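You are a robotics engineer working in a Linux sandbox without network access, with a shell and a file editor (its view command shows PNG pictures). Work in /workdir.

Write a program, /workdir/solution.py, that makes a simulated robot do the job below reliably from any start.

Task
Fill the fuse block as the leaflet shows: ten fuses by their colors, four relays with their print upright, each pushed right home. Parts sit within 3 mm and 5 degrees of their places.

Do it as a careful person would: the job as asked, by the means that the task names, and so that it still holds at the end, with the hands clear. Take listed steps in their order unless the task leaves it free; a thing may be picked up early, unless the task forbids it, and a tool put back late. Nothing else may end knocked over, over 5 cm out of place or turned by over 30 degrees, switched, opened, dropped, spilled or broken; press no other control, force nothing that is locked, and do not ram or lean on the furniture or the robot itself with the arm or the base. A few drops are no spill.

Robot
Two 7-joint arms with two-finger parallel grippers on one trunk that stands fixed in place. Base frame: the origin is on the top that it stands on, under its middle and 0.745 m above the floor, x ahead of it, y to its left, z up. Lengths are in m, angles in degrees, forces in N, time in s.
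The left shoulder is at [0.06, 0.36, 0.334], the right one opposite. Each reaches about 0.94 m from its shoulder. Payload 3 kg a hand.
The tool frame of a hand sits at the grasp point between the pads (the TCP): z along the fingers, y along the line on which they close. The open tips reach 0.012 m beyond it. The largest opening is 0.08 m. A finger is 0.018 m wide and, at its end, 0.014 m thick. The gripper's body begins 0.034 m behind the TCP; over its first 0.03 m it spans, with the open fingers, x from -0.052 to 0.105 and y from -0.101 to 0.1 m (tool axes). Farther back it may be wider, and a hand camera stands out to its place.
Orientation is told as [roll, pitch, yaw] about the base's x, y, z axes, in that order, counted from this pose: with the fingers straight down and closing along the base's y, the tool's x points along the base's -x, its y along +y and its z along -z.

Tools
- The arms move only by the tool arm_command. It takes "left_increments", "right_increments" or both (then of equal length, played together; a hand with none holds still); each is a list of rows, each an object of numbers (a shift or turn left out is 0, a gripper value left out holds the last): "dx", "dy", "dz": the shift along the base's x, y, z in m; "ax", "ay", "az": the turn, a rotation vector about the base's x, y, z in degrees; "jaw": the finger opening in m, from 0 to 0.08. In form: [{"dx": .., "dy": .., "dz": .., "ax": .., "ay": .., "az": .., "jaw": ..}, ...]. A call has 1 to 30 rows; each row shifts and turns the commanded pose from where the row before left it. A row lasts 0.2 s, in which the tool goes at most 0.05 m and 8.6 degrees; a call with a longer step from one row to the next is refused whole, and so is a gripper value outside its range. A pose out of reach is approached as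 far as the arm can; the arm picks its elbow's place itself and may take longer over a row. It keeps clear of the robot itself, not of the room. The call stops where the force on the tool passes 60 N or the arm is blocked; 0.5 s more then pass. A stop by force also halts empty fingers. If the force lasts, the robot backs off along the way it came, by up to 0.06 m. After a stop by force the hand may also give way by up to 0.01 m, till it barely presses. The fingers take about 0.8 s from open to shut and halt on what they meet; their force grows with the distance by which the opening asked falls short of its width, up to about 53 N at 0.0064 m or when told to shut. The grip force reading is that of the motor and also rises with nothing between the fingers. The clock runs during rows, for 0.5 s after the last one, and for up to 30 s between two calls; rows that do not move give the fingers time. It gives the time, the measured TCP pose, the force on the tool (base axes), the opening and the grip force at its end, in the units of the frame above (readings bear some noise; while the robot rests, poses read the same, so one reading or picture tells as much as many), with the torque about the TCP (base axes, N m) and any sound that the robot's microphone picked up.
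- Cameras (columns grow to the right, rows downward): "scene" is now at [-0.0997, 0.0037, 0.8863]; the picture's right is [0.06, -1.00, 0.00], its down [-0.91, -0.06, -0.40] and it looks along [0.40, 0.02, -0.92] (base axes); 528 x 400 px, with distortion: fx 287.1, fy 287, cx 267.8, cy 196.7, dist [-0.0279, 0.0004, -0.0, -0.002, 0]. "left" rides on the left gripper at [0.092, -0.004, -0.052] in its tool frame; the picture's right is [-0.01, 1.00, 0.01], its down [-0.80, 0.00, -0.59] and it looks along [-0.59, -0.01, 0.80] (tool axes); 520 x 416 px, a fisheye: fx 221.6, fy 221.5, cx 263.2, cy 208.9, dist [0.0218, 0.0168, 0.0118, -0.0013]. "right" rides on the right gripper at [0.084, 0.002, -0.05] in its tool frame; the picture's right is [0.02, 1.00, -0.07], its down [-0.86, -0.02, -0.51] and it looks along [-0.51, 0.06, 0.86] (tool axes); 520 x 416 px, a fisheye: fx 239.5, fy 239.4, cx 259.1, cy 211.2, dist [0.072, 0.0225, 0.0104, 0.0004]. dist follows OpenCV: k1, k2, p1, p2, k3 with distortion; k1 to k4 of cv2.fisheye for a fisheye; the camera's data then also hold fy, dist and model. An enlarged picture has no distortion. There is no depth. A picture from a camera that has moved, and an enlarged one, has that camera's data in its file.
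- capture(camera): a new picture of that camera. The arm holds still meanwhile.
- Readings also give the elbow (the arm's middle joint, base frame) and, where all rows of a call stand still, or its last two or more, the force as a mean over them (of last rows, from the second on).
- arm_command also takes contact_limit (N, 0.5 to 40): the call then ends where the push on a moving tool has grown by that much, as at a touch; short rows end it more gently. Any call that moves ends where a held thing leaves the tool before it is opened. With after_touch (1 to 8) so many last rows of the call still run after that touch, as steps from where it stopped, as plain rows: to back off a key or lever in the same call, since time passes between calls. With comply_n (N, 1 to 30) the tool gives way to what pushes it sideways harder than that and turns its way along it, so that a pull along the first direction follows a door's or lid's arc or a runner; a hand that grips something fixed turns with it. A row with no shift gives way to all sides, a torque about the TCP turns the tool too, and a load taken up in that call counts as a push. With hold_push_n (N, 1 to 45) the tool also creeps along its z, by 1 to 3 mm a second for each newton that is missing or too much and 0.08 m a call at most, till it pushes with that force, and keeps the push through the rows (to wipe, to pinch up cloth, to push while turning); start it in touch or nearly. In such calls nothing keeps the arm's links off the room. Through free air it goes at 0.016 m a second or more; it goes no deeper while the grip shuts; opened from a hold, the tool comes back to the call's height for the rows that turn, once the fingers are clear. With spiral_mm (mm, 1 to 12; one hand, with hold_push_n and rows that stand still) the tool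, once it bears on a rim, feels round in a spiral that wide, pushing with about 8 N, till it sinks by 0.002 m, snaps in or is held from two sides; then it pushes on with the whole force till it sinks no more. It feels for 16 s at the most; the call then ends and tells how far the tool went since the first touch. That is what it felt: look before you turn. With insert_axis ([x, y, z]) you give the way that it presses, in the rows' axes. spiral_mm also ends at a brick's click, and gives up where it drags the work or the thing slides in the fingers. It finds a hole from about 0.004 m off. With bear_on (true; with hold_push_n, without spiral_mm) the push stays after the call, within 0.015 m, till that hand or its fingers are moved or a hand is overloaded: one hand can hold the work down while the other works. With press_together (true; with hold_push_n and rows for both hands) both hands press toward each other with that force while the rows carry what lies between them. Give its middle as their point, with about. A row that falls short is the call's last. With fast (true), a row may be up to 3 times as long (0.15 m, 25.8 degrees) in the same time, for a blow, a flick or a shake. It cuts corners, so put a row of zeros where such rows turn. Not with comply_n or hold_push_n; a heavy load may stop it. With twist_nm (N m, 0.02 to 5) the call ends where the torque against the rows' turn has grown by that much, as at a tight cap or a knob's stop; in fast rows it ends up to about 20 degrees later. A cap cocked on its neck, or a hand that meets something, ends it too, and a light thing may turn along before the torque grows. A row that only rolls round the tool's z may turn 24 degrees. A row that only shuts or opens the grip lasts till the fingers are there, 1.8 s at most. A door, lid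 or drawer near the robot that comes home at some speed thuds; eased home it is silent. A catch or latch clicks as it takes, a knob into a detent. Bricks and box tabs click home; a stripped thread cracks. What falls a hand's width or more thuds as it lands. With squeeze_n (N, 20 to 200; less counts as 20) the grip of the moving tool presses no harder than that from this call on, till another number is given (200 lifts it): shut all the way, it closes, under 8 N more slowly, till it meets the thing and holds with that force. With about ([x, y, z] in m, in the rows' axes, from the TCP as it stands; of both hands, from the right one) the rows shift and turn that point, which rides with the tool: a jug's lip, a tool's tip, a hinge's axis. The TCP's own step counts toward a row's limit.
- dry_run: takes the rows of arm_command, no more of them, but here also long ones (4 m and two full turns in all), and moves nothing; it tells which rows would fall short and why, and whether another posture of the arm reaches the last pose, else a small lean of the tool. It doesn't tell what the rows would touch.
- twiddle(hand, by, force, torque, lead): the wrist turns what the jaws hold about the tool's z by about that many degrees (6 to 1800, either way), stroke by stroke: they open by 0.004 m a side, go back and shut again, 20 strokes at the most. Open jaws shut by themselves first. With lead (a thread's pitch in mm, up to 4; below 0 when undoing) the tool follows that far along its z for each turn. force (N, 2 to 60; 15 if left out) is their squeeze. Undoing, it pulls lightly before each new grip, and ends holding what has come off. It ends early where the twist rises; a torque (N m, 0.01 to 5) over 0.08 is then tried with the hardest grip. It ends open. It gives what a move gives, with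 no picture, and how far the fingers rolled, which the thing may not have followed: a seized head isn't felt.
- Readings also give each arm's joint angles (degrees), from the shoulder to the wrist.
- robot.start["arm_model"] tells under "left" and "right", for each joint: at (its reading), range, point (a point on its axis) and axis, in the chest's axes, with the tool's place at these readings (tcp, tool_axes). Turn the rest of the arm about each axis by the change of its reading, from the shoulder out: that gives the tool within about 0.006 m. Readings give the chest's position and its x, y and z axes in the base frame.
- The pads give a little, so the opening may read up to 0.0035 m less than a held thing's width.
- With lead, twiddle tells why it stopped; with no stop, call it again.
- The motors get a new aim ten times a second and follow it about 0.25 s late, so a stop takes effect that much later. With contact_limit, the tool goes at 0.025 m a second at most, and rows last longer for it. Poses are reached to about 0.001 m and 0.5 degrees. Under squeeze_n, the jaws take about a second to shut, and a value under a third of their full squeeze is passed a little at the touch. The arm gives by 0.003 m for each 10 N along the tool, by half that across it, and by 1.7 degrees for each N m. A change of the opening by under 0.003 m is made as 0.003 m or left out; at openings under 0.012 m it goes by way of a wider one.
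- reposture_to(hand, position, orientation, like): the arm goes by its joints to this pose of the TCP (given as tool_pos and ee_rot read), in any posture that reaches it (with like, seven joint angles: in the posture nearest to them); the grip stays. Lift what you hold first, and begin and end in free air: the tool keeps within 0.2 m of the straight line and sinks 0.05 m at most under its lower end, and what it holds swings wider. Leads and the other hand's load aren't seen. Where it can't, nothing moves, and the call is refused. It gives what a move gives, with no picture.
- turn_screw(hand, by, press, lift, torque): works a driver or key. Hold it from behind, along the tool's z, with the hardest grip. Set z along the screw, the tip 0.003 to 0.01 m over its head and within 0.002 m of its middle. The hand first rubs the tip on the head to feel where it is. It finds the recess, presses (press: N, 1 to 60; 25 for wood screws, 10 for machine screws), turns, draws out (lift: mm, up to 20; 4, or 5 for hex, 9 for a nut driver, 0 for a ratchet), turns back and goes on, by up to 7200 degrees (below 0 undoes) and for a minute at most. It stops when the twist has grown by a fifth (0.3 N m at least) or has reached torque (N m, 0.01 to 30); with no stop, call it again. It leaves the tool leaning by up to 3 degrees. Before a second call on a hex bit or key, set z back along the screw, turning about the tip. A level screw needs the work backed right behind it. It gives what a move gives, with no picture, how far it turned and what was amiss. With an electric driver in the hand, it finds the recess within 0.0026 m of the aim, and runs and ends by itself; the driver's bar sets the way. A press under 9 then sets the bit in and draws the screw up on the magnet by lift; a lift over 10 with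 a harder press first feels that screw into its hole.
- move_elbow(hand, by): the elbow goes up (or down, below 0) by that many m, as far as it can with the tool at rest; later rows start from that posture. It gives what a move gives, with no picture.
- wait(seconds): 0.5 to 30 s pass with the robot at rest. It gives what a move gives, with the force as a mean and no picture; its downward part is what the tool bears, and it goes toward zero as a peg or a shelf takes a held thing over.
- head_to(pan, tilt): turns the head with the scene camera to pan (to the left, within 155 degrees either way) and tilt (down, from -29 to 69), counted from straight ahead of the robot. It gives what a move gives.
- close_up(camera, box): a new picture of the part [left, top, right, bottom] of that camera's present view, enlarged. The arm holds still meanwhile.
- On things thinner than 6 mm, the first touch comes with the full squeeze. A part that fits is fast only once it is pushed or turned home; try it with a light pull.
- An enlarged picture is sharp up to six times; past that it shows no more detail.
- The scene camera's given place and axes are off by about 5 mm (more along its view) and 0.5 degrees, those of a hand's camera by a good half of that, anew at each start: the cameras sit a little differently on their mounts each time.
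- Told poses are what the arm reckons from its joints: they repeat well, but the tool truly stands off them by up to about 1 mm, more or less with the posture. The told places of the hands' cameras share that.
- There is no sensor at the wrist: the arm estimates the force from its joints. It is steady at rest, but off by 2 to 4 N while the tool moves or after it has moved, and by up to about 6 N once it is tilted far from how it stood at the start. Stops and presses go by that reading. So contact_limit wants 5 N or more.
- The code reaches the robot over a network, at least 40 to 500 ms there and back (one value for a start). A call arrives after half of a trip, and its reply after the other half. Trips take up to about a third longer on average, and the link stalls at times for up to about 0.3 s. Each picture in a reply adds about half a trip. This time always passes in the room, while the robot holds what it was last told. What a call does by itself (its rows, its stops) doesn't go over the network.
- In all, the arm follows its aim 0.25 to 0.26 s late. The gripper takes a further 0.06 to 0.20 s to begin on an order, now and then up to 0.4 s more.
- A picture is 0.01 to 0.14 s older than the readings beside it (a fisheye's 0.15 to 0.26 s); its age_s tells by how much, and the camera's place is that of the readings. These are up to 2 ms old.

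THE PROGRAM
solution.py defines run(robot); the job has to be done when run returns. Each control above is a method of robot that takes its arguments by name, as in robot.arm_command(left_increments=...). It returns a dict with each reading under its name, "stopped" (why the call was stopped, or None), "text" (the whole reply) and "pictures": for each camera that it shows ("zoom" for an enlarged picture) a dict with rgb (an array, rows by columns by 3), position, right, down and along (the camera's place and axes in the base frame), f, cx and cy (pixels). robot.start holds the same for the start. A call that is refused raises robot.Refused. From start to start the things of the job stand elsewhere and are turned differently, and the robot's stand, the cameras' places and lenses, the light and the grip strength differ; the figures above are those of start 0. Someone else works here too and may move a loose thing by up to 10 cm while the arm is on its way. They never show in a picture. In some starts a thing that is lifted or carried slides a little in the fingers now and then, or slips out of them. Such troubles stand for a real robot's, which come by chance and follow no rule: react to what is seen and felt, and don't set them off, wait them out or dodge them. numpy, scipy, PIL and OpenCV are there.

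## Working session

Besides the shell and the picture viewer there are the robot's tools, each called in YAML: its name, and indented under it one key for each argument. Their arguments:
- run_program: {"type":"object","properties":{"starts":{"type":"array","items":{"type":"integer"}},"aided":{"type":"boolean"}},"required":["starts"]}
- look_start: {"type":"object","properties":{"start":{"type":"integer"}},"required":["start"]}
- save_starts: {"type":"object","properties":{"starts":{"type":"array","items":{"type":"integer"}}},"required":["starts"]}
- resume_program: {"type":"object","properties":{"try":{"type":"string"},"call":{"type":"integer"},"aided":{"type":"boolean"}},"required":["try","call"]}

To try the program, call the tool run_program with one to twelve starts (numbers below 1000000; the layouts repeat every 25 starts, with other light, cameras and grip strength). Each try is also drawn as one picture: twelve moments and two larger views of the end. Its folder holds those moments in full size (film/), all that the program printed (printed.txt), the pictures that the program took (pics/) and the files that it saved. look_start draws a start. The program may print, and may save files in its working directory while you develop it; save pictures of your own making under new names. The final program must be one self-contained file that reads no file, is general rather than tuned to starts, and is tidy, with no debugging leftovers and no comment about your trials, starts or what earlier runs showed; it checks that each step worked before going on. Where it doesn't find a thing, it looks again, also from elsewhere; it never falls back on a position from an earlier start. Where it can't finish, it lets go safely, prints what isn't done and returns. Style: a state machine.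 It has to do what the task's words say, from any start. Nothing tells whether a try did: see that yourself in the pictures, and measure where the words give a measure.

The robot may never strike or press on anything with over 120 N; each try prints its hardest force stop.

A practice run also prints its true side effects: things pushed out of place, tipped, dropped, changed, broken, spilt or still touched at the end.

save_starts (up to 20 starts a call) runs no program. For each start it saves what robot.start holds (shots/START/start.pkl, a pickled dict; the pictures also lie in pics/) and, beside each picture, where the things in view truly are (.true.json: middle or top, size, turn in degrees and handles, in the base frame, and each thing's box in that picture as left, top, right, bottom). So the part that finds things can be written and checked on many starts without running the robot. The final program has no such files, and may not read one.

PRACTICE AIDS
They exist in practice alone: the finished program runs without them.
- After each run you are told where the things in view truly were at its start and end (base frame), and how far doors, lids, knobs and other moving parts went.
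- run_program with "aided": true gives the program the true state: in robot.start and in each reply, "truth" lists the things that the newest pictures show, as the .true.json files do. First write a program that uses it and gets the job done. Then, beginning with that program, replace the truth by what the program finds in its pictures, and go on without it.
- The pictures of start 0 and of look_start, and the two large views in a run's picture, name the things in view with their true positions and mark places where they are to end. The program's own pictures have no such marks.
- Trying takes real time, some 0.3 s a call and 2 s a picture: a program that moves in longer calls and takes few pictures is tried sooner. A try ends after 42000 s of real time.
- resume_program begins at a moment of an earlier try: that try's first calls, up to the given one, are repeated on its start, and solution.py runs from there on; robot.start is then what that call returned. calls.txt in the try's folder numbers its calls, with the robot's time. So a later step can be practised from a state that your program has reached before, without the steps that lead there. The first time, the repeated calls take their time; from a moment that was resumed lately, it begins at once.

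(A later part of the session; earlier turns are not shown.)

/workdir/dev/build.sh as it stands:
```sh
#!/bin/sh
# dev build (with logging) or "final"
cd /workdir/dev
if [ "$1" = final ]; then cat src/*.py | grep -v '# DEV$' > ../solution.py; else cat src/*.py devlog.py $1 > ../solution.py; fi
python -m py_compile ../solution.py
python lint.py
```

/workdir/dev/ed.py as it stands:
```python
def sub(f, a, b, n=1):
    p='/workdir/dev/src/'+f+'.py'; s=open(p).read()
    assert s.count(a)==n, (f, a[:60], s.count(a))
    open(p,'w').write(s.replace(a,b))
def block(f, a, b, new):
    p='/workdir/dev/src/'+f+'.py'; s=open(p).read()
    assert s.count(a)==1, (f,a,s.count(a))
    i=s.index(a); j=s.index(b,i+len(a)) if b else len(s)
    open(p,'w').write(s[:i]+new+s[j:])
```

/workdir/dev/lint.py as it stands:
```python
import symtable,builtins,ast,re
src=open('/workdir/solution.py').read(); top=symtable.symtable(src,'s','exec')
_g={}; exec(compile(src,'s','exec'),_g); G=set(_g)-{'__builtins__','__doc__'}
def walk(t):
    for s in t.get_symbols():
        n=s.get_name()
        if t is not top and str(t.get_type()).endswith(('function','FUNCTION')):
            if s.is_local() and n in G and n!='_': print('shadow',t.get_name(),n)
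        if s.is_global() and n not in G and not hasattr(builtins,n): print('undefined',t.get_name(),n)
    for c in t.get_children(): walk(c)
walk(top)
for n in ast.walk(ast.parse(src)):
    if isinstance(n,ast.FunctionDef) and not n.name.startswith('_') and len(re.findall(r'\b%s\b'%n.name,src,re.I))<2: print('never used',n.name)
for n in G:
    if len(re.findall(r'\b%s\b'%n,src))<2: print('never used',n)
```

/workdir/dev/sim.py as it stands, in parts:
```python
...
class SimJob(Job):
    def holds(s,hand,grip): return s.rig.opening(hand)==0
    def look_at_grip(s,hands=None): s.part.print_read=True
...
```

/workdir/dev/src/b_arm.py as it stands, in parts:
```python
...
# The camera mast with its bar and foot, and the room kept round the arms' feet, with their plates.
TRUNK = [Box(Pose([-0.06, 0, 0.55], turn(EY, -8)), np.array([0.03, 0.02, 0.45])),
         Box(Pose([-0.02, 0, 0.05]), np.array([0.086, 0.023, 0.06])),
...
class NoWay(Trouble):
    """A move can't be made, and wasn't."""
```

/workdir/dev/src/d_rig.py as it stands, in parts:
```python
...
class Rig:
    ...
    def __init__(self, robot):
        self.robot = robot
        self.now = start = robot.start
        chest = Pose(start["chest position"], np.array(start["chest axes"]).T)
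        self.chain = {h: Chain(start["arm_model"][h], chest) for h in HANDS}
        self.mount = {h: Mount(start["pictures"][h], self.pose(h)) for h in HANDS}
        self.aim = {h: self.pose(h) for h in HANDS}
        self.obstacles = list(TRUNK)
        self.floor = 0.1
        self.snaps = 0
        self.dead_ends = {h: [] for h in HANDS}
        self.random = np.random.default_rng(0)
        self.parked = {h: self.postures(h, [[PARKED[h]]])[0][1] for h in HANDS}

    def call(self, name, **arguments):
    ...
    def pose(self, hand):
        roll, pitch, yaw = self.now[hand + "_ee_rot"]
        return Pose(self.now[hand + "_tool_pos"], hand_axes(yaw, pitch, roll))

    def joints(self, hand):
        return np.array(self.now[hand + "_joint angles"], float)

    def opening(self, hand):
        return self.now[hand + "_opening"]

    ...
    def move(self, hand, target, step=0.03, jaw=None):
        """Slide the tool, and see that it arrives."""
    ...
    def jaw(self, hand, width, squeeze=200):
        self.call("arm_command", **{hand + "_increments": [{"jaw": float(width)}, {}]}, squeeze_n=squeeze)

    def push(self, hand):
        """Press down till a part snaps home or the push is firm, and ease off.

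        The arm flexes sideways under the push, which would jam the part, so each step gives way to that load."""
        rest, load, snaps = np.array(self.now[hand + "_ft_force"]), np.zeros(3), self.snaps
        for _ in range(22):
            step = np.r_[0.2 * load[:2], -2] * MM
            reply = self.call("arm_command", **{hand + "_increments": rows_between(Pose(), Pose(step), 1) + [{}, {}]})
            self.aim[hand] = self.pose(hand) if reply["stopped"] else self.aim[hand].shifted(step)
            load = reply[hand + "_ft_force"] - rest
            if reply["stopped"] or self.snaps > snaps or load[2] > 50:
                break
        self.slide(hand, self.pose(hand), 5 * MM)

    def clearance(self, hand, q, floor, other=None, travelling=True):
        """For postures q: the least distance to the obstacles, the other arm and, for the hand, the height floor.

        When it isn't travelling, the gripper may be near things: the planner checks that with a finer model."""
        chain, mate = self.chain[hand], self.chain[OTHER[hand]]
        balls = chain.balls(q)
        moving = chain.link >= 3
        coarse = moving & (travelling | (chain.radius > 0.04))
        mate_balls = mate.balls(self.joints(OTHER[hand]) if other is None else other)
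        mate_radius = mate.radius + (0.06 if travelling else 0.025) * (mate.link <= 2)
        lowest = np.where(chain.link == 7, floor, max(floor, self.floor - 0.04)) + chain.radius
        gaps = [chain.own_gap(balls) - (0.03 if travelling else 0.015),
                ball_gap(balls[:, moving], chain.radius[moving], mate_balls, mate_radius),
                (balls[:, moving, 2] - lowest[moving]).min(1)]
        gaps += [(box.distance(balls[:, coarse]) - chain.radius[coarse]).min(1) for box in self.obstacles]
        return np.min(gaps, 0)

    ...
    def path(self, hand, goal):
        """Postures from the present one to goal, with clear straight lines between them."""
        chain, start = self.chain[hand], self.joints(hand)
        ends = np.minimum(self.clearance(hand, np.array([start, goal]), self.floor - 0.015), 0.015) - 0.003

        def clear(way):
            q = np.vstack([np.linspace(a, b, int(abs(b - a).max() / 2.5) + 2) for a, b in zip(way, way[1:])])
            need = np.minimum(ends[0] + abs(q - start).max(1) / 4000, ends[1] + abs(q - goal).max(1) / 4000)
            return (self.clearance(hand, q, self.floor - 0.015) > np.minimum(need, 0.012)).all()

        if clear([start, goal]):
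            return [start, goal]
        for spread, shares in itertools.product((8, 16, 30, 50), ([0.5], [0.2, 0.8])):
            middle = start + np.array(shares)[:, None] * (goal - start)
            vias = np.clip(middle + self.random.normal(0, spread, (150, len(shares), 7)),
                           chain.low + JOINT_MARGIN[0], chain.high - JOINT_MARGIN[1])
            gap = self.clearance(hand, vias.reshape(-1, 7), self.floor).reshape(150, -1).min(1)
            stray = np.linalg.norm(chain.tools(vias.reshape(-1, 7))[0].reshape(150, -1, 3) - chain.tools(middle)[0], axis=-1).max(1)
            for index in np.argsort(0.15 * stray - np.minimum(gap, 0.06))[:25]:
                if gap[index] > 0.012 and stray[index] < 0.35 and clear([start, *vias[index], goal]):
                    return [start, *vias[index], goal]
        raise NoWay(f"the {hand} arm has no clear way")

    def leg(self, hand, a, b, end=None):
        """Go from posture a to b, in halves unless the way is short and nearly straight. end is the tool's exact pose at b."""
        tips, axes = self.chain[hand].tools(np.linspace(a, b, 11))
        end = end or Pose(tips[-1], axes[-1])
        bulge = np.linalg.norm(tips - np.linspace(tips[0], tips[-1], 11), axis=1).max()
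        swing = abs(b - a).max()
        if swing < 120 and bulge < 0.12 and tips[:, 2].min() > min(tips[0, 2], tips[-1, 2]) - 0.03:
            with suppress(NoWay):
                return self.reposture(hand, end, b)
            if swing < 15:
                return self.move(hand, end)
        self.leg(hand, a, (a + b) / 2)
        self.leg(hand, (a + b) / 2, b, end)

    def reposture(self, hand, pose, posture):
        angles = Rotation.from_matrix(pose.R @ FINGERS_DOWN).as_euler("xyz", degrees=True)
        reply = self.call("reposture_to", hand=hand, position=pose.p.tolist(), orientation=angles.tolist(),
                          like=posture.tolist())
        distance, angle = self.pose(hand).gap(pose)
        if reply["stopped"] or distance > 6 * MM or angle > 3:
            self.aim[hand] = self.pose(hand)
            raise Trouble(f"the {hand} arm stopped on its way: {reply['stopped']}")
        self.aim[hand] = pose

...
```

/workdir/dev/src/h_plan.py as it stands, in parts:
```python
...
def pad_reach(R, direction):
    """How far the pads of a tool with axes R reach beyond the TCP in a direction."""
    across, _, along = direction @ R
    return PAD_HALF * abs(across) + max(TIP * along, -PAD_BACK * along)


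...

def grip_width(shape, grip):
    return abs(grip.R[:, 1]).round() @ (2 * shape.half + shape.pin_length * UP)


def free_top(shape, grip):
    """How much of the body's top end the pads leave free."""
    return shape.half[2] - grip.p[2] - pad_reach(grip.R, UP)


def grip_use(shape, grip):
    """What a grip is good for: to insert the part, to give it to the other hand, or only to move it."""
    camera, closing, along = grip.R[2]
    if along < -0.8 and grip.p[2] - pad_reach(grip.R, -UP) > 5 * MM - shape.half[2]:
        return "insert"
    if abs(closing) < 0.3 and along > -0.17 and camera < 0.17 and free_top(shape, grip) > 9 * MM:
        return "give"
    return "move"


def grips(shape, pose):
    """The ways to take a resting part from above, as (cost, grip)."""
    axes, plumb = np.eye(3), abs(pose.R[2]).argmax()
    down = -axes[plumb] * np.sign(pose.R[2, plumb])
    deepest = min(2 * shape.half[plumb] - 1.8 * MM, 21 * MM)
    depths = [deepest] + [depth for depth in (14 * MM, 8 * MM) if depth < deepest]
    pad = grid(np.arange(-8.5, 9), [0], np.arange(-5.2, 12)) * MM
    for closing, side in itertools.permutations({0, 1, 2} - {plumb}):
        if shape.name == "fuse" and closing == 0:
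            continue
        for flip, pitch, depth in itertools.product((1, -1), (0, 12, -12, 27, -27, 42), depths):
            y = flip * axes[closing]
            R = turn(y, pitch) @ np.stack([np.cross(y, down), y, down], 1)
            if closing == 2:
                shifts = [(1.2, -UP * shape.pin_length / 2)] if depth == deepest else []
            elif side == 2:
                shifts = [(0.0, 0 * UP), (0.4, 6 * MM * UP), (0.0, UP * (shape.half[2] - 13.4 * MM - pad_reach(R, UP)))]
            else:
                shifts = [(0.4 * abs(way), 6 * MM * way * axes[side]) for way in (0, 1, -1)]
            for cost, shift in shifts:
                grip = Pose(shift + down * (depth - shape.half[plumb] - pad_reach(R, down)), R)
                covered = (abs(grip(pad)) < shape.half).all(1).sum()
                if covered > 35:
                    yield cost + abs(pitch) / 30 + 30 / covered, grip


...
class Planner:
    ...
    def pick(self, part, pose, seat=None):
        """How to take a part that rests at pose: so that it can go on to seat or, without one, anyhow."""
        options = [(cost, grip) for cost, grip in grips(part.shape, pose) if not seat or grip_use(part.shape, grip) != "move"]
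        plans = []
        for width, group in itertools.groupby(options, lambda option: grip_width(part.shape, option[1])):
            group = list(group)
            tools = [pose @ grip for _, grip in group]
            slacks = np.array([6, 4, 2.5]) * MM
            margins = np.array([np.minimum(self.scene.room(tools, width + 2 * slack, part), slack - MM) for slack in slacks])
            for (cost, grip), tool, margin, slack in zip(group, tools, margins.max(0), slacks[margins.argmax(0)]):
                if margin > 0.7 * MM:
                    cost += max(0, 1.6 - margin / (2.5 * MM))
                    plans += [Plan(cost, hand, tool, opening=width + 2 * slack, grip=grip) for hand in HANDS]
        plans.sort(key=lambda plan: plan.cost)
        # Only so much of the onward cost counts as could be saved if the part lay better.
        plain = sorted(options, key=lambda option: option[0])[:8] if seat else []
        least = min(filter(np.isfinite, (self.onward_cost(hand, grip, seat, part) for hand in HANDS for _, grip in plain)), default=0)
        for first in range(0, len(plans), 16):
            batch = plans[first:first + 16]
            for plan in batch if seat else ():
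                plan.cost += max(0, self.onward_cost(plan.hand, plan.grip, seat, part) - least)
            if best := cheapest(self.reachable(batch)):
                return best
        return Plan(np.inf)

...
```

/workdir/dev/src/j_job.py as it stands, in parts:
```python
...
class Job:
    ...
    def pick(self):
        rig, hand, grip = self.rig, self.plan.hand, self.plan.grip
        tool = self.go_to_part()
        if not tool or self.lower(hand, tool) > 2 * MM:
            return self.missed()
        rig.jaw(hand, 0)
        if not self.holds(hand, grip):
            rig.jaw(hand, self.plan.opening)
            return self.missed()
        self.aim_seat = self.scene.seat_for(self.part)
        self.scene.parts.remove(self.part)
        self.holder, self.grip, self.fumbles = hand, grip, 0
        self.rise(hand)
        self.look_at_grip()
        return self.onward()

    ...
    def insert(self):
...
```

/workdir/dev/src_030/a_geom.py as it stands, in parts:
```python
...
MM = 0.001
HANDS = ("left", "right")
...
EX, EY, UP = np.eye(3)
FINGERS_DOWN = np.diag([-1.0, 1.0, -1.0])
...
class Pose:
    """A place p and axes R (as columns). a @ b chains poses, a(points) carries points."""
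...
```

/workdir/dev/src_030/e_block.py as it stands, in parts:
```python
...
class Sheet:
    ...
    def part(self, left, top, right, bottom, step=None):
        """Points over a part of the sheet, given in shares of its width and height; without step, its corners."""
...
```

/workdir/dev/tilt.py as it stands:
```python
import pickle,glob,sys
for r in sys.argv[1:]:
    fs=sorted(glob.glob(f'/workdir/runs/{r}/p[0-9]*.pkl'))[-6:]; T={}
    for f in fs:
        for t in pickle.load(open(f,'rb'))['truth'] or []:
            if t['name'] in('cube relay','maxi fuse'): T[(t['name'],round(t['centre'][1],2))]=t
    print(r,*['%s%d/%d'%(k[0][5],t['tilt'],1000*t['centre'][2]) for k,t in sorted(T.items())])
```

```bash
cd /workdir/dev; cat > /tmp/e3.py <<'EOF'
import sys; sys.path.insert(0,'/workdir/dev')
from ed import *
sub('d_rig','''        mate_radius = mate.radius + (0.06 if travelling else 0.025) * (mate.link <= 2)''','''        mate_radius = mate.radius + 0.06 * (mate.link == 2) + (0.06 if travelling else 0.025) * (mate.link == 0)''')
sub('d_rig','''rest, load, snaps = np.array(self.now[hand + "_ft_force"]), np.zeros(3), self.snaps''','''rest, load, snaps = np.array(self.now[hand + "_ft_force"]) * [1, 1, 0], np.zeros(3), self.snaps''')
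sub('d_rig','''            if swing < 15:
                return self.move(hand, end)
''','''            if swing < 15:
                self.move(hand, end)
                if abs(self.joints(hand) - b).max() > 15:
                    raise NoWay(f"the {hand} arm strays from its way")
                return
''')
sub('b_arm','np.array([0.03, 0.02, 0.45])','np.array([0.045, 0.038, 0.45])')
block('h_plan','def grip_width(shape, grip):','def free_top(','''def grip_width(shape, grip):
    return abs(grip.R[:, 1]).round() @ (2 * (shape.half - grip.p * UP))


''')
block('h_plan','def grip_use(shape, grip):','def grips(','''def grip_use(shape, grip, spare=0.0):
    """What a grip is good for, with so much to spare: to insert the part, to give it to the other hand, or only to move it."""
    camera, closing, along = grip.R[2]
    if along < -0.8 and shape.half[2] + grip.p[2] - pad_reach(grip.R, -UP) > 3 * MM + spare:
        return "insert"
    if abs(closing) < 0.3 and along > -0.17 and camera < 0.17 and free_top(shape, grip) > 8 * MM + spare:
        return "give"
    return "move"


''')
sub('h_plan','''if not seat or grip_use(part.shape, grip) != "move"]''','''
                   if not seat or grip_use(part.shape, grip, 2.5 * MM) != "move"]''')
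sub('h_plan','in grips(part.shape, pose) \n','in grips(part.shape, pose)\n')
sub('h_plan','2 * shape.half[plumb] - 1.8 * MM, 21 * MM)','2 * shape.half[plumb] - 1.8 * MM, (17 if plumb == 2 else 21) * MM)')
sub('j_job','''        rig.jaw(hand, 0)
        if not self.holds(hand, grip):
            rig.jaw(hand, self.plan.opening)''','''        rig.jaw(hand, 0)
        if abs(grip.R[2, 1]) > 0.9:
            # Taken by its length, the part may have one pad between its pins.
            middle = np.clip(self.part.shape.half[2] - (rig.opening(hand) + MM) / 2, grip.p[2], 0)
            grip = Pose([*grip.p[:2], middle], grip.R)
        if not self.holds(hand, grip):
            rig.jaw(hand, self.plan.opening)''')
EOF
python /tmp/e3.py; sed -i 's/    def holds(s,hand,grip): return s.rig.opening(hand)==0/    def holds(s,hand,grip): return s.rig.opening(hand)==0/' sim.py; ./build.sh | grep -v "undefined top"; (timeout 3000 python sim.py 0 -s 1 > /tmp/s0.txt 2>&1 &) ; (timeout 3000 python sim.py 1 -s 1 > /tmp/s1.txt 2>&1 &); sleep 575; echo
```

```text
(no output)
```

```bash
while pgrep -f "sim.py [01]" >/dev/null; do sleep 5; done; cat /tmp/s0.txt /tmp/s1.txt | sed -E 's/ carry.* z0\.[0-9]+//; s/S+//g'
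```

```text
0 12/12 cpu143 sim1245 WPLPLh. . h. h. . h. LLLh. h. h. PLh. h. . 
2 14/14 cpu102 sim1327 WWLh. Lh. . Lh. Lh. h. Lh. Lh. . . . PLh. Lh. . 
5 14/14 cpu23 sim1043 Lh. Lh. . h. Lh. h. Lh. h. h. h. h. . . . 
7 14/14 cpu21 sim1036 h. L. h. h. h. . Lh. . Lh. . . Lh. . Lh. 
9 14/14 cpu97 sim1190 PLh. PLh. h. h. . h. Lh. Lh. . . h. . h. Lh. 
11 14/14 cpu119 sim1141 WPPh. Ph. h. Lh. h. h. Lh. . Lh. h. Lh. . . . 
12 14/14 cpu132 sim1087 PPLh. Lh. h. h. h. h. h. . . . h. Lh. Ph. . 
14 14/14 cpu106 sim1096 Ph. h. h. h. h. Lh. . WLh. . Lh. h. . h. . 
16 14/14 cpu99 sim1149 PLh. Ph. h. h. h. . Lh. Lh. Lh. . h. . . Ph. 
18 14/14 cpu71 sim970 LLh. Ph. h. . Lh. h. . . h. Lh. . . . . 
20 14/14 cpu91 sim1249 LWWLh. Ph. Lh. h. . h. Lh. Lh. h. Lh. Lh. . . h. 
22 14/14 cpu122 sim1520 PLLLh. h. Lh. Lh. Lh. . . Lh. Lh. Lh. Ph. Lh. h. h. 
1 14/14 cpu60 sim1143 Lh. Lh. Lh. Lh. h. . . Ph. . h. . . Lh. Lh. 
3 14/14 cpu68 sim1183 PLh. Lh. h. h. Lh. h. h. Lh. Lh. . . h. . Lh. 
6 14/14 cpu107 sim1311 LLh. Lh. Lh. . Lh. Wh. . h. Wh. Lh. . . . drydrydryT(PICK:the left arm would fall short)Lh. 
8 14/14 cpu19 sim961 h. . h. Lh. h. h. Lh. . . h. . h. Lh. . 
10 14/14 cpu128 sim1205 PPh. Lh. h. . h. Lh. . h. . Ph. Lh. . Lh. Lh. 
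29 14/14 cpu65 sim1179 Ph. . h. h. h. . T(LAY:the right arm has no clear way)T(PICK:the right arm has no clear way)Lh. Lh. . Lh. . Lh. LT(PICK:the right arm has no clear way)h. h. 
13 14/14 cpu20 sim1056 h. Lh. h. Lh. h. . h. Lh. Lh. . h. . . Lh. 
15 14/14 cpu52 sim1180 h. Ph. h. h. . h. Lh. . Lh. Lh. Lh. . Lh. Lh. 
17 14/14 cpu29 sim1126 h. Lh. . h. h. h. Lh. Lh. Lh. . h. . . Lh. 
19 14/14 cpu68 sim1159 PLLh. Lh. h. h. . Lh. h. . . Lh. h. . Lh. . 
21 14/14 cpu31 sim1022 Lh. . . h. Lh. h. Lh. Lh. h. . . . Lh. . 
```

```bash
cd /workdir/dev; cat > /tmp/e4.py <<'EOF'
import sys; sys.path.insert(0,'/workdir/dev')
from ed import *
sub('d_rig','''                    return [start, *vias[index], goal]
''','''                    return [start, *vias[index], goal]
        back = self.trail[hand][::-1]
        for count, via in enumerate(back, 1):
            if clear([via, goal]) and clear([start, *back[:count]]):
                return [start, *back[:count], goal]
''')
sub('d_rig','''        """Postures from the present one to goal, with clear straight lines between them."""''','''        """Postures from the present one to goal, with clear straight lines between them; at need back the way it came."""''')
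sub('d_rig','''        self.dead_ends = {h: [] for h in HANDS}
''','''        self.dead_ends = {h: [] for h in HANDS}
        self.trail = {h: [] for h in HANDS}
''')
sub('d_rig','''        angles = Rotation.from_matrix(pose.R @ FINGERS_DOWN).as_euler("xyz", degrees=True)
        reply = self.call("reposture_to", hand=hand, position=pose.p.tolist(), orientation=angles.tolist(),
                          like=posture.tolist())
''','''        angles, before = Rotation.from_matrix(pose.R @ FINGERS_DOWN).as_euler("xyz", degrees=True), self.joints(hand)
        reply = self.call("reposture_to", hand=hand, position=pose.p.tolist(), orientation=angles.tolist(),
                          like=posture.tolist())
        self.trail[hand] = self.trail[hand][-30:] + [before]
''')
EOF
python /tmp/e4.py; ./build.sh | grep -v "undefined top"; (python sim.py 012_start6 -s 1 -v > /tmp/v6.txt &); python sim.py 013_start29 -s 1 | sed -E 's/ carry.* z0\.[0-9]+//; s/S+//g'; sleep 45; grep -B3 -A3 TROUBLE /tmp/v6.txt
```

```text
29 14/14 cpu66 sim1196 Ph. . h. h. h. . LT(PICK:the right arm has no clear way)h. Lh. . Lh. . Lh. Lh. h. 
== CHOOSE fuse 3 from the left
PLAN fuse 10 from the left  move left 6.1 [ 0.088  0.135 -0.005] [0. 0. 0.]
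== PICK fuse 10 from the left
TROUBLE PICK the left arm would fall short
== RECOVER fuse 10 from the left
== CHOOSE fuse 10 from the left
PLAN fuse 10 from the left  move left 7.2 [ 0.088  0.135 -0.005] [0. 0. 0.]
```

run_program:
  starts: [110,114,116,120,123,124]
  aided: true

```text
start 110: the program ran to its end; ended at 1879 s after 965 calls; force stops 0; side effects: none; picture: runs/032_start110/film.png
truly, at the start (base frame, m): maxi fuse middle [0.233, 0.224, -0.005], turned 148.0 degrees; maxi fuse middle [0.308, 0.143, 0.012], turned 177.0 degrees; maxi fuse middle [0.309, 0.119, 0.012], turned -3.0 degrees; maxi fuse middle [0.307, 0.166, 0.012], turned 3.0 degrees; maxi fuse middle [0.272, -0.036, -0.005], turned 158.0 degrees; maxi fuse middle [0.458, 0.231, -0.005], turned -3.0 degrees; maxi fuse middle [0.434, 0.179, -0.005], turned -5.0 degrees; maxi fuse middle [0.454, 0.121, -0.005], turned -9.0 degrees; maxi fuse middle [0.465, 0.055, -0.005], turned -113.0 degrees; maxi fuse middle [0.369, 0.062, -0.005], turned 70.0 degrees; cube relay middle [0.193, -0.188, 0.015], turned 100.0 degrees; cube relay middle [0.246, -0.323, 0.004], turned 113.0 degrees; cube relay middle [0.377, -0.308, 0.004], turned 43.0 degrees; cube relay middle [0.433, -0.353, 0.004], turned -101.0 degrees; leaflet middle [0.623, -0.028, 0.122], turned -84.0 degrees; outlet nut middle [0.517, 0.287, -0.003], turned -144.0 degrees
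truly, at the end (base frame, m): maxi fuse middle [0.328, -0.065, 0.033], turned 179.0 degrees; maxi fuse middle [0.327, -0.147, 0.032], turned 179.0 degrees; maxi fuse middle [0.33, -0.004, 0.033], turned -1.0 degrees; maxi fuse middle [0.328, -0.106, 0.034], turned -1.0 degrees; maxi fuse middle [0.329, -0.045, 0.032], turned 179.0 degrees; maxi fuse middle [0.33, 0.016, 0.033], turned 179.0 degrees; maxi fuse middle [0.327, -0.126, 0.033], turned -1.0 degrees; maxi fuse middle [0.328, -0.086, 0.033], turned 179.0 degrees; maxi fuse middle [0.329, -0.024, 0.032], turned 179.0 degrees; maxi fuse middle [0.327, -0.167, 0.032], turned 179.0 degrees; cube relay middle [0.382, -0.102, 0.035], turned -1.0 degrees; cube relay middle [0.381, -0.154, 0.035], turned 0.0 degrees; cube relay middle [0.383, 0.002, 0.035], turned -1.0 degrees; cube relay middle [0.383, -0.05, 0.035], turned 0.0 degrees; water outlet middle [0.471, 0.58, 0.015], turned -63.0 degrees; scrap dish middle [0.321, 0.772, 0.006], turned -117.0 degrees
Done: all fuses and relays are right home.

start 114: the program ran to its end; ended at 1550 s after 944 calls; force stops 0; side effects: none; picture: runs/032_start114/film.png
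truly, at the start (base frame, m): maxi fuse middle [0.159, 0.116, 0.018], turned -165.0 degrees; maxi fuse middle [0.171, 0.237, 0.0], turned 92.0 degrees; maxi fuse middle [0.235, 0.085, 0.018], turned -165.0 degrees; maxi fuse middle [0.146, 0.165, 0.018], turned 10.0 degrees; maxi fuse middle [0.205, -0.09, 0.0], turned 178.0 degrees; maxi fuse middle [0.312, 0.133, 0.0], turned 172.0 degrees; maxi fuse middle [0.308, 0.264, 0.0], turned 156.0 degrees; maxi fuse middle [0.323, 0.196, 0.0], turned 81.0 degrees; maxi fuse middle [0.4, 0.08, 0.0], turned 150.0 degrees; maxi fuse middle [0.165, 0.092, 0.018], turned 15.0 degrees; cube relay middle [0.123, -0.136, 0.009], turned 20.0 degrees; cube relay middle [0.246, -0.318, 0.009], turned 45.0 degrees; cube relay middle [0.452, -0.201, 0.009], turned 153.0 degrees; cube relay middle [0.468, -0.332, 0.009], turned -131.0 degrees; leaflet middle [0.575, 0.034, 0.127], turned -83.0 degrees; leaflet middle [0.557, 0.571, 0.127], turned -84.0 degrees
truly, at the end (base frame, m): maxi fuse middle [0.282, -0.005, 0.04], turned -174.0 degrees; maxi fuse middle [0.299, -0.158, 0.04], turned -174.0 degrees; maxi fuse middle [0.289, -0.071, 0.041], turned -174.0 degrees; maxi fuse middle [0.287, -0.049, 0.04], turned 6.0 degrees; maxi fuse middle [0.294, -0.114, 0.04], turned -174.0 degrees; maxi fuse middle [0.296, -0.136, 0.04], turned -174.0 degrees; maxi fuse middle [0.28, 0.017, 0.041], turned -174.0 degrees; maxi fuse middle [0.292, -0.092, 0.04], turned -174.0 degrees; maxi fuse middle [0.301, -0.18, 0.04], turned -174.0 degrees; maxi fuse middle [0.284, -0.027, 0.04], turned 6.0 degrees; cube relay middle [0.351, -0.103, 0.043], turned 5.0 degrees; cube relay middle [0.339, 0.008, 0.043], turned 6.0 degrees; cube relay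 middle [0.357, -0.159, 0.043], turned 6.0 degrees; cube relay middle [0.345, -0.047, 0.043], turned 6.0 degrees; water outlet middle [0.389, 0.584, 0.02], turned -27.0 degrees; leaflet middle [0.557, 0.571, 0.127], turned -84.0 degrees
Done: all fuses and relays are right home.

start 116: the program ran to its end; ended at 1604 s after 1044 calls; force stops 0; side effects: none; picture: runs/032_start116/film.png
truly, at the start (base frame, m): maxi fuse middle [0.338, 0.238, 0.001], turned -111.0 degrees; maxi fuse middle [0.343, 0.1, 0.019], turned -174.0 degrees; maxi fuse middle [0.143, 0.008, 0.001], turned 40.0 degrees; maxi fuse middle [0.328, 0.038, 0.001], turned -109.0 degrees; maxi fuse middle [0.276, 0.114, 0.019], turned -173.0 degrees; maxi fuse middle [0.455, 0.161, 0.001], turned 118.0 degrees; maxi fuse middle [0.331, 0.171, 0.019], turned 6.0 degrees; maxi fuse middle [0.339, 0.124, 0.019], turned -171.0 degrees; maxi fuse middle [0.456, -0.027, 0.001], turned 74.0 degrees; cube relay middle [0.182, -0.259, 0.01], turned 112.0 degrees; cube relay middle [0.21, -0.395, 0.01], turned -133.0 degrees; cube relay middle [0.489, -0.313, 0.01], turned 161.0 degrees; cube relay middle [0.424, -0.344, 0.01], turned 116.0 degrees; leaflet middle [0.623, -0.12, 0.125], turned -88.0 degrees; outlet nut middle [0.46, 0.291, 0.002], turned -37.0 degrees; outlet nut middle [0.482, 0.382, 0.002], turned -41.0 degrees
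truly, at the end (base frame, m): maxi fuse middle [0.306, -0.027, 0.04], turned -177.0 degrees; maxi fuse middle [0.31, -0.091, 0.041], turned -177.0 degrees; maxi fuse middle [0.315, -0.176, 0.04], turned -177.0 degrees; maxi fuse middle [0.312, -0.133, 0.04], turned -177.0 degrees; maxi fuse middle [0.309, -0.07, 0.04], turned -177.0 degrees; maxi fuse middle [0.305, -0.006, 0.04], turned -177.0 degrees; maxi fuse middle [0.314, -0.154, 0.041], turned -177.0 degrees; maxi fuse middle [0.311, -0.112, 0.04], turned 3.0 degrees; maxi fuse middle [0.307, -0.049, 0.041], turned -177.0 degrees; maxi fuse middle [0.316, -0.197, 0.04], turned -177.0 degrees; cube relay middle [0.368, -0.125, 0.043], turned 3.0 degrees; cube relay middle [0.361, -0.017, 0.043], turned 3.0 degrees; cube relay middle [0.371, -0.179, 0.043], turned 3.0 degrees; cube relay middle [0.365, -0.071, 0.043], turned 3.0 degrees; scrap dish middle [0.255, 0.733, 0.012], turned -102.0 degrees; carrier gasket middle [0.385, 0.7, 0.001], turned -34.0 degrees
Done: all fuses and relays are right home.

start 120: the program ran to its end; ended at 3283 s after 1934 calls; force stops 0; side effects: none; picture: runs/032_start120/film.png
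truly, at the start (base frame, m): maxi fuse middle [0.297, 0.073, 0.012], turned 173.0 degrees; maxi fuse middle [0.182, -0.016, -0.005], turned 98.0 degrees; maxi fuse middle [0.291, 0.024, 0.012], turned 173.0 degrees; maxi fuse middle [0.289, 0.0, 0.012], turned 173.0 degrees; maxi fuse middle [0.483, 0.036, -0.005], turned 19.0 degrees; maxi fuse middle [0.347, 0.142, -0.005], turned 67.0 degrees; maxi fuse middle [0.432, 0.04, -0.005], turned -1.0 degrees; maxi fuse middle [0.4, -0.05, -0.005], turned 64.0 degrees; maxi fuse middle [0.416, -0.085, -0.002], turned 33.0 degrees; cube relay middle [0.216, -0.25, 0.004], turned -149.0 degrees; cube relay middle [0.207, -0.426, 0.004], turned -106.0 degrees; cube relay middle [0.404, -0.371, 0.004], turned -9.0 degrees; cube relay middle [0.382, -0.453, 0.004], turned 74.0 degrees; leaflet middle [0.567, -0.274, 0.115], turned -100.0 degrees; outlet nut middle [0.461, 0.15, -0.004], turned -53.0 degrees; outlet nut middle [0.503, 0.263, -0.004], turned -108.0 degrees
truly, at the end (base frame, m): maxi fuse middle [0.299, -0.19, 0.034], turned 179.0 degrees; maxi fuse middle [0.297, -0.276, 0.034], turned 179.0 degrees; maxi fuse middle [0.301, -0.126, 0.034], turned 179.0 degrees; maxi fuse middle [0.3, -0.169, 0.034], turned 179.0 degrees; maxi fuse middle [0.298, -0.233, 0.034], turned 179.0 degrees; maxi fuse middle [0.298, -0.255, 0.034], turned 179.0 degrees; maxi fuse middle [0.301, -0.104, 0.034], turned 179.0 degrees; maxi fuse middle [0.299, -0.212, 0.034], turned 179.0 degrees; maxi fuse middle [0.297, -0.298, 0.034], turned 179.0 degrees; maxi fuse middle [0.3, -0.147, 0.034], turned 179.0 degrees; cube relay middle [0.355, -0.23, 0.037], turned -2.0 degrees; cube relay middle [0.358, -0.12, 0.037], turned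 -1.0 degrees; cube relay middle [0.354, -0.285, 0.037], turned -2.0 degrees; cube relay middle [0.356, -0.175, 0.037], turned -2.0 degrees; scrap dish middle [0.311, 0.65, 0.006], turned -94.0 degrees; relay holder middle [0.304, -0.424, -0.001], turned -95.0 degrees
Done: all fuses and relays are right home.

start 123: the program ran to its end; ended at 1564 s after 937 calls; force stops 0; side effects: none; picture: runs/032_start123/film.png
truly, at the start (base frame, m): maxi fuse middle [0.242, 0.148, -0.005], turned 33.0 degrees; maxi fuse middle [0.13, 0.057, -0.005], turned -111.0 degrees; maxi fuse middle [0.212, 0.001, -0.005], turned 40.0 degrees; maxi fuse middle [0.363, -0.028, 0.013], turned -3.0 degrees; maxi fuse middle [0.233, -0.156, -0.005], turned 58.0 degrees; maxi fuse middle [0.301, 0.0, 0.013], turned 176.0 degrees; maxi fuse middle [0.401, 0.154, -0.005], turned 58.0 degrees; maxi fuse middle [0.483, -0.013, -0.005], turned 179.0 degrees; maxi fuse middle [0.365, -0.004, 0.013], turned 176.0 degrees; maxi fuse middle [0.37, 0.068, 0.013], turned 176.0 degrees; cube relay middle [0.293, -0.345, 0.004], turned 112.0 degrees; cube relay middle [0.28, -0.454, 0.016], turned 161.0 degrees; cube relay middle [0.448, -0.388, 0.004], turned -159.0 degrees; cube relay middle [0.503, -0.418, 0.004], turned -89.0 degrees; leaflet middle [0.618, -0.157, 0.124], turned -96.0 degrees; outlet nut middle [0.487, 0.169, -0.004], turned -83.0 degrees
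truly, at the end (base frame, m): maxi fuse middle [0.306, -0.181, 0.034], turned 178.0 degrees; maxi fuse middle [0.308, -0.117, 0.034], turned 178.0 degrees; maxi fuse middle [0.303, -0.266, 0.034], turned 178.0 degrees; maxi fuse middle [0.304, -0.223, 0.034], turned -2.0 degrees; maxi fuse middle [0.307, -0.16, 0.034], turned -2.0 degrees; maxi fuse middle [0.303, -0.245, 0.034], turned 178.0 degrees; maxi fuse middle [0.309, -0.096, 0.034], turned 178.0 degrees; maxi fuse middle [0.305, -0.202, 0.035], turned 178.0 degrees; maxi fuse middle [0.302, -0.287, 0.035], turned 178.0 degrees; maxi fuse middle [0.308, -0.139, 0.035], turned 178.0 degrees; cube relay middle [0.36, -0.221, 0.037], turned -2.0 degrees; cube relay middle [0.365, -0.113, 0.037], turned -3.0 degrees; cube relay middle [0.358, -0.275, 0.037], turned -3.0 degrees; cube relay middle [0.363, -0.167, 0.037], turned -2.0 degrees; scrap dish middle [0.332, 0.638, 0.007], turned -41.0 degrees; relay holder middle [0.316, -0.44, 0.0], turned -110.0 degrees
Done: all fuses and relays are right home.

start 124: the program ran to its end; ended at 1437 s after 930 calls; force stops 0; side effects: none; picture: runs/032_start124/film.png
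truly, at the start (base frame, m): maxi fuse middle [0.264, 0.048, 0.001], turned -166.0 degrees; maxi fuse middle [0.196, 0.241, 0.001], turned -8.0 degrees; maxi fuse middle [0.337, 0.12, 0.018], turned 180.0 degrees; maxi fuse middle [0.169, 0.023, 0.001], turned -46.0 degrees; maxi fuse middle [0.401, 0.144, 0.018], turned 180.0 degrees; maxi fuse middle [0.318, 0.251, 0.001], turned 120.0 degrees; maxi fuse middle [0.4, 0.12, 0.018], turned 175.0 degrees; maxi fuse middle [0.4, 0.096, 0.018], turned -176.0 degrees; maxi fuse middle [0.337, 0.073, 0.018], turned 0.0 degrees; maxi fuse middle [0.444, 0.021, 0.001], turned -170.0 degrees; cube relay middle [0.208, -0.305, 0.021], turned -39.0 degrees; cube relay middle [0.201, -0.356, 0.021], turned 123.0 degrees; cube relay middle [0.437, -0.251, 0.01], turned 55.0 degrees; cube relay middle [0.331, -0.283, 0.01], turned 19.0 degrees; leaflet middle [0.607, -0.112, 0.129], turned -84.0 degrees; fuse holder middle [0.369, 0.12, 0.005], turned -90.0 degrees
truly, at the end (base frame, m): maxi fuse middle [0.312, -0.181, 0.04], turned 178.0 degrees; maxi fuse middle [0.315, -0.097, 0.039], turned 178.0 degrees; maxi fuse middle [0.317, -0.033, 0.04], turned 178.0 degrees; maxi fuse middle [0.316, -0.076, 0.039], turned -2.0 degrees; maxi fuse middle [0.313, -0.139, 0.039], turned 178.0 degrees; maxi fuse middle [0.313, -0.16, 0.04], turned 178.0 degrees; maxi fuse middle [0.318, -0.012, 0.04], turned 178.0 degrees; maxi fuse middle [0.314, -0.118, 0.04], turned 178.0 degrees; maxi fuse middle [0.317, -0.055, 0.039], turned -2.0 degrees; maxi fuse middle [0.311, -0.202, 0.039], turned 178.0 degrees; cube relay middle [0.369, -0.136, 0.042], turned -3.0 degrees; cube relay middle [0.367, -0.19, 0.042], turned -1.0 degrees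; cube relay middle [0.373, -0.029, 0.042], turned -2.0 degrees; cube relay middle [0.371, -0.082, 0.042], turned -2.0 degrees; scrap dish middle [0.309, 0.684, 0.012], turned -56.0 degrees; water outlet middle [0.483, 0.53, 0.021], turned -100.0 degrees
Done: all fuses and relays are right home.
```

```bash
cd /workdir/dev
python chk.py 032 | cut -c1-200; grep -c leant ../runs/032*/log.txt | grep -v ":0"; python tilt.py $(cd ../runs; ls -d 032*)
```

```text
032_start110 FBrS D D pL phI! phI! pI! phI! pL pI phI pI phI pI pL phI D phI pL phI pL phI phI ?
  entered 5.4 6.5 10.0 10.4 6.1 5.9 6.1 7.2 10.4 10.2 7.0 8.0 6.6 6.6 | seat min score 0.58 heights -0.6..0.6 refused 2
032_start114 FBrSS D phI! phI! phI! phIL pI! pI D pI pL phI pI pL phI phI phI phI pI pL phI ?
  entered 5.4 6.1 4.6 6.4 12.6 11.8 13.2 7.0 12.2 9.8 13.1 13.2 12.8 12.9 | seat min score 0.41 heights -1.4..0.8 refused 0
032_start116 FBrS D pL phI! phI! pL phI! phIL pI! pL D phI pL phI pI phI pL phI pI phI pI pI pL phI ?! ?
  entered 6.1 6.7 7.5 5.9 8.3 9.0 13.8 8.8 9.2 13.7 9.7 13.7 9.5 8.1 | seat min score 0.60 heights -0.5..2.8 refused 1
032_start120 FBrS pL D p p pSSSS pSSSS D D phI! pL phI! pSSSS phI! pL phI! pI pI pL phI pI pL phI pL pL phI phI phI pL phI phI ?
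  entered 7.3 8.7 8.4 6.2 6.6 6.4 7.5 5.7 6.4 6.4 6.1 6.2 6.2 6.8 | seat min score 0.59 heights -1.0..0.5 refused 2
032_start123 FBrS pL pI! phI! phI! pL phI! phI pL phI phI phI pI pL phI pI pS pL phI pI pI ?
  entered 4.7 5.8 5.6 4.7 11.8 12.5 12.7 14.0 12.4 12.5 12.7 8.9 10.3 7.3 | seat min score 0.55 heights -0.3..1.2 refused 2
032_start124 FBrS phI! phRhRLRLRL phI! pIL pI! D pI! pI pL phI pL phI phI pI D pI pL phI pI pI pL phI ?
  entered 5.3 7.0 5.3 5.1 12.9 12.2 12.3 13.1 13.2 13.1 12.6 12.9 13.2 12.9 | seat min score 0.58 heights -0.8..0.1 refused 16
    #235 HAND_OVER the left arm has no clear way
    #241 HAND_OVER stopped in row 1 (left hand): the arm was blocked (arm near the robot's body)
    #241 HAND_OVER stopped in row 1 (left hand): the arm was blocked (arm near the robot's body); the commanded
    #242 LAY stopped in row 2 (left hand): the arm was blocked (arm near the robot's body)
    #242 LAY stopped in row 2 (left hand): the arm was blocked (arm near the robot's body); the commanded pose 
    #243 LAY stopped in row 1 (left hand): the arm was blocked (arm near the robot's body)
    #243 LAY stopped in row 1 (left hand): the arm was blocked (arm near the robot's body); the commanded pose 
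032_start110 r0/35 r0/35 r0/35 r0/35 f0/32 f0/32 f1/33 f1/34 f1/33 f1/33 f0/32 f0/32 f1/33 f1/33
032_start114 r0/43 r0/43 r0/43 r0/43 f1/40 f0/40 f1/40 f0/40 f0/40 f1/41 f0/40 f1/40 f0/40 f1/41
032_start116 r0/43 r0/43 r0/43 r0/43 f0/40 f1/40 f0/41 f1/40 f1/40 f1/41 f1/40 f1/41 f1/40 f0/40
032_start120 r0/37 r0/37 r0/37 r0/37 f1/34 f0/34 f1/34 f0/34 f1/34 f1/34 f1/34 f0/34 f1/34 f1/34
032_start123 r0/37 r0/37 r0/37 r0/37 f0/35 f0/34 f0/34 f1/34 f2/35 f0/34 f0/34 f1/35 f2/34 f0/34
032_start124 r0/42 r0/42 r0/42 r0/42 f0/39 f1/40 f1/40 f0/39 f1/40 f0/39 f0/39 f0/39 f0/40 f0/40
```

```bash
cd /workdir/runs/032_start124; n=$(grep -n "#222 " log.txt | cut -d: -f1); awk -v n=$n 'NR>=n-6 && NR<=n+64' log.txt | grep -v -E "close_up|GRIP" | sed -E 's/from the left//; s/reposture_to reposture_to was refused: it found no way there; nothing moved//; s/.orientation.*like.//; s/stopped in row//; s/\(left hand.*//; s/([0-9]{2}\.[0-9])[0-9]+/\1/g' | cut -c1-140 | uniq | head -56
```

```text
   #216 307.3 arm_c r [0.3747, -0.0284, 0.073] [0.3, -0.3, -2.2] 0.0 [-4.2, -3.9, 33.7] [45, 15, 0, 145, 0, 18, 49]  
   #217 308.5 arm_c r [0.3747, -0.0285, 0.073] [0.4, -0.4, -2.2] 0.0 [-4.3, -2.5, 35.6] [45, 15, 0, 145, 0, 18, 49]  
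   #218 309.6 arm_c r [0.3747, -0.0287, 0.0728] [0.6, -0.4, -2.1] 0.0 [-4.9, -2.0, 39.4] [45, 15, 1, 145, 0, 18, 48]  
   #219 310.8 arm_c r [0.3747, -0.0287, 0.0722] [0.5, -0.4, -2.1] 0.0 [-3.5, -2.4, 43.2] [45, 15, 1, 145, 0, 18, 49]  
   #220 312.0 arm_c r [0.3747, -0.0286, 0.0722] [0.5, -0.4, -2.1] 0.0 [-4.7, -1.4, 48.6] [45, 15, 0, 145, 0, 18, 49]  
   #221 313.2 arm_c r [0.3747, -0.0286, 0.0721] [0.5, -0.4, -2.1] 0.0 [-6.1, -2.8, 54.0] [45, 15, 0, 145, 0, 18, 49]  
   #222 314.8 arm_c r [0.3746, -0.0288, 0.0723] [0.3, -0.2, -2.1] 0.0 [-2.4, 2.0, 5.1] [45, 15, 0, 145, 0, 18, 49]  
   #223 316.1 arm_c r [0.3748, -0.0293, 0.1242] [0.3, -0.2, -2.1] 0.0 [-2.2, -0.4, 0.7] [45, 7, 1, 146, 0, 26, 48]  
== CHOOSE relay 1 
PLAN relay 2   fit left 0.4 [ 0.326 -0.285  0.009] [0. 0. 0.]
== PICK relay 2 
   #224 318.4 repos r [0.4868, -0.3624, 0.2546] [-1.0, -0.4, -1.2] 0.0 [-0.9, -0.7, 0.9] [3, -14, -4, 147, -2, 47, 3] dq 0 
   #225 320.5 repos r [0.2995, -0.6205, 0.3608] [0.1, -0.1, 0.1] 0.0 [-0.9, 1.3, -0.1] [-38, -36, -8, 148, -5, 67, -42] dq 1 
   #226 323.6 repos l [0.5358, 0.2577, 0.307] [-3.8, 5.7, -85.2] 0.0448 [0.5, 1.3, 0.9] [15, -5, -1, 128, -4, 63, -69] dq 2 
   #227 326.4 repos l [0.3358, -0.281, 0.1245] [0.1, 0.0, -161.8] 0.0448 [-0.8, -0.4, 0.0] [59, 40, 8, 91, -7, 48, -91] dq 2 
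   #228 dry every row is in reach
   #229 327.5 arm_c l [0.3358, -0.281, 0.1244] [0.1, 0.0, -161.8] 0.0389 [-1.0, -0.5, 0.3] [59, 40, 8, 91, -7, 48, -91]  
CONFIRM 0.65 0.43 [-0.6 -0.8  0. ]
   #231 329.0 arm_c l [0.3351, -0.2824, 0.0591] [0.1, 0.0, -161.8] 0.0389 [0.6, 0.6, 0.0] [59, 47, 8, 89, -8, 43, -90]  
   #232 332.0 arm_c l [0.3345, -0.2821, 0.0138] [0.1, 0.0, -161.8] 0.0389 [0.4, 0.1, 1.0] [60, 52, 7, 87, -9, 40, -89]  
   #233 333.4 arm_c l [0.3345, -0.282, 0.0138] [0.1, 0.0, -161.8] 0.0268 [0.4, 0.4, 1.1] [60, 52, 7, 87, -9, 40, -89]  
   #234 335.6 arm_c l [0.3343, -0.2823, 0.1237] [0.1, 0.0, -161.8] 0.0268 [0.7, 1.0, -1.9] [59, 40, 8, 91, -7, 48, -90]  
== HAND_OVER relay 2 
MEET 2.8 0.6 [0.35 0.13 0.17]
PRINT HAND_OVER: the left arm has no clear way
TROUBLE HAND_OVER the left arm has no clear way
== RECOVER relay 2 
   #236 337.6 arm_c r [0.3004, -0.6201, 0.3607] [0.1, 0.0, 0.1] 0.0079 [-2.3, 0.3, 0.8] [-37, -36, -8, 148, -5, 67, -42]  
== HAND_OVER relay 2 
MEET 2.8 0.6 [0.35 0.13 0.17]
   #237 342.4 repos l [0.3145, 0.0277, 0.177] [35.0, -17.5, -122.1] 0.0268 [0.1, -2.2, 0.3] [-34, -2, 82, 171, -13, -30, -54] dq 4 
   REFUSED  {'position': [0.348, 0.15, 0.156], : [-93.8, 83.1, 71.4, 165.9, -87.1, 37.1, -27.8]}
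   REFUSED  {'position': [0.301, 0.082, 0.146], : [-65.4, 41.1, 78.7, 168.7, -48.1, 3.306, -42.7]}
   #238 343.9 repos l [0.306, 0.0564, 0.1449] [13.7, -29.6, -110.3] 0.0268 [1.0, -1.1, 0.2] [-51, 20, 81, 169, -31, -13, -48] dq 3 
   REFUSED  {'position': [0.301, 0.082, 0.146], : [-65.4, 41.1, 78.7, 168.7, -48.1, 3.306, -42.7]}
   REFUSED  {'position': [0.301, 0.069, 0.143], : [-58.3, 30.6, 80.5, 169.4, -38.3, -5.146, -46.4]}
   #239 345.0 arm_c l [0.3016, 0.0681, 0.1435] [6.0, -33.9, -105.3] 0.0268 [1.9, -1.0, -0.8] [-58, 30, 81, 169, -34, -5, -49]  
   REFUSED  {'position': [0.301, 0.082, 0.146], : [-65.4, 41.1, 78.7, 168.7, -48.1, 3.306, -42.7]}
   #240 345.9 arm_c l [0.3007, 0.0824, 0.1453] [0.0, -37.7, -100.8] 0.0268 [1.0, -1.1, 0.1] [-65, 39, 81, 170, -36, 1, -51]  
   REFUSED  {'position': [0.348, 0.15, 0.156], : [-93.8, 83.1, 71.4, 165.9, -87.1, 37.1, -27.8]}
   REFUSED  {'position': [0.313, 0.113, 0.153], : [-79.6, 62.1, 75.0, 167.3, -67.6, 20.2, -35.2]}
   REFUSED  {'position': [0.304, 0.097, 0.15], : [-72.5, 51.6, 76.8, 168.0, -57.8, 11.7, -39.0]}
   #241 346.9 arm_c l [0.3006, 0.0825, 0.1454] [0.0, -37.7, -100.8] 0.0268 [0.8, -1.3, -0.2] [-65, 39, 81, 170, -36, 1, -51]   1 
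PRINT HAND_OVER:  1 
TROUBLE HAND_OVER  1 
== RECOVER relay 2 
== LAY relay 2 
   REFUSED  {'position': [0.242, 0.121, 0.125], : [-65.4, 48.6, 97.6, 167.8, -71.5, 50.3, -171.3]}
   REFUSED  {'position': [0.235, 0.086, 0.134], : [-65.6, 43.8, 89.6, 169.0, -53.9, 26.0, -111.4]}
   REFUSED  {'position': [0.26, 0.078, 0.14], : [-65.7, 41.4, 85.6, 169.6, -45.1, 13.8, -81.4]}
   REFUSED  {'position': [0.279, 0.078, 0.143], : [-65.7, 40.2, 83.6, 169.9, -40.7, 7.785, -66.4]}
   #242 349.6 arm_c l [0.2998, 0.0826, 0.1453] [0.4, -37.7, -101.4] 0.0268 [0.6, 0.6, 0.9] [-65, 39, 81, 170, -36, 1, -51]   2 
PRINT LAY:  2 
TROUBLE LAY  2 
== RECOVER relay 2 
== LAY relay 2 
```

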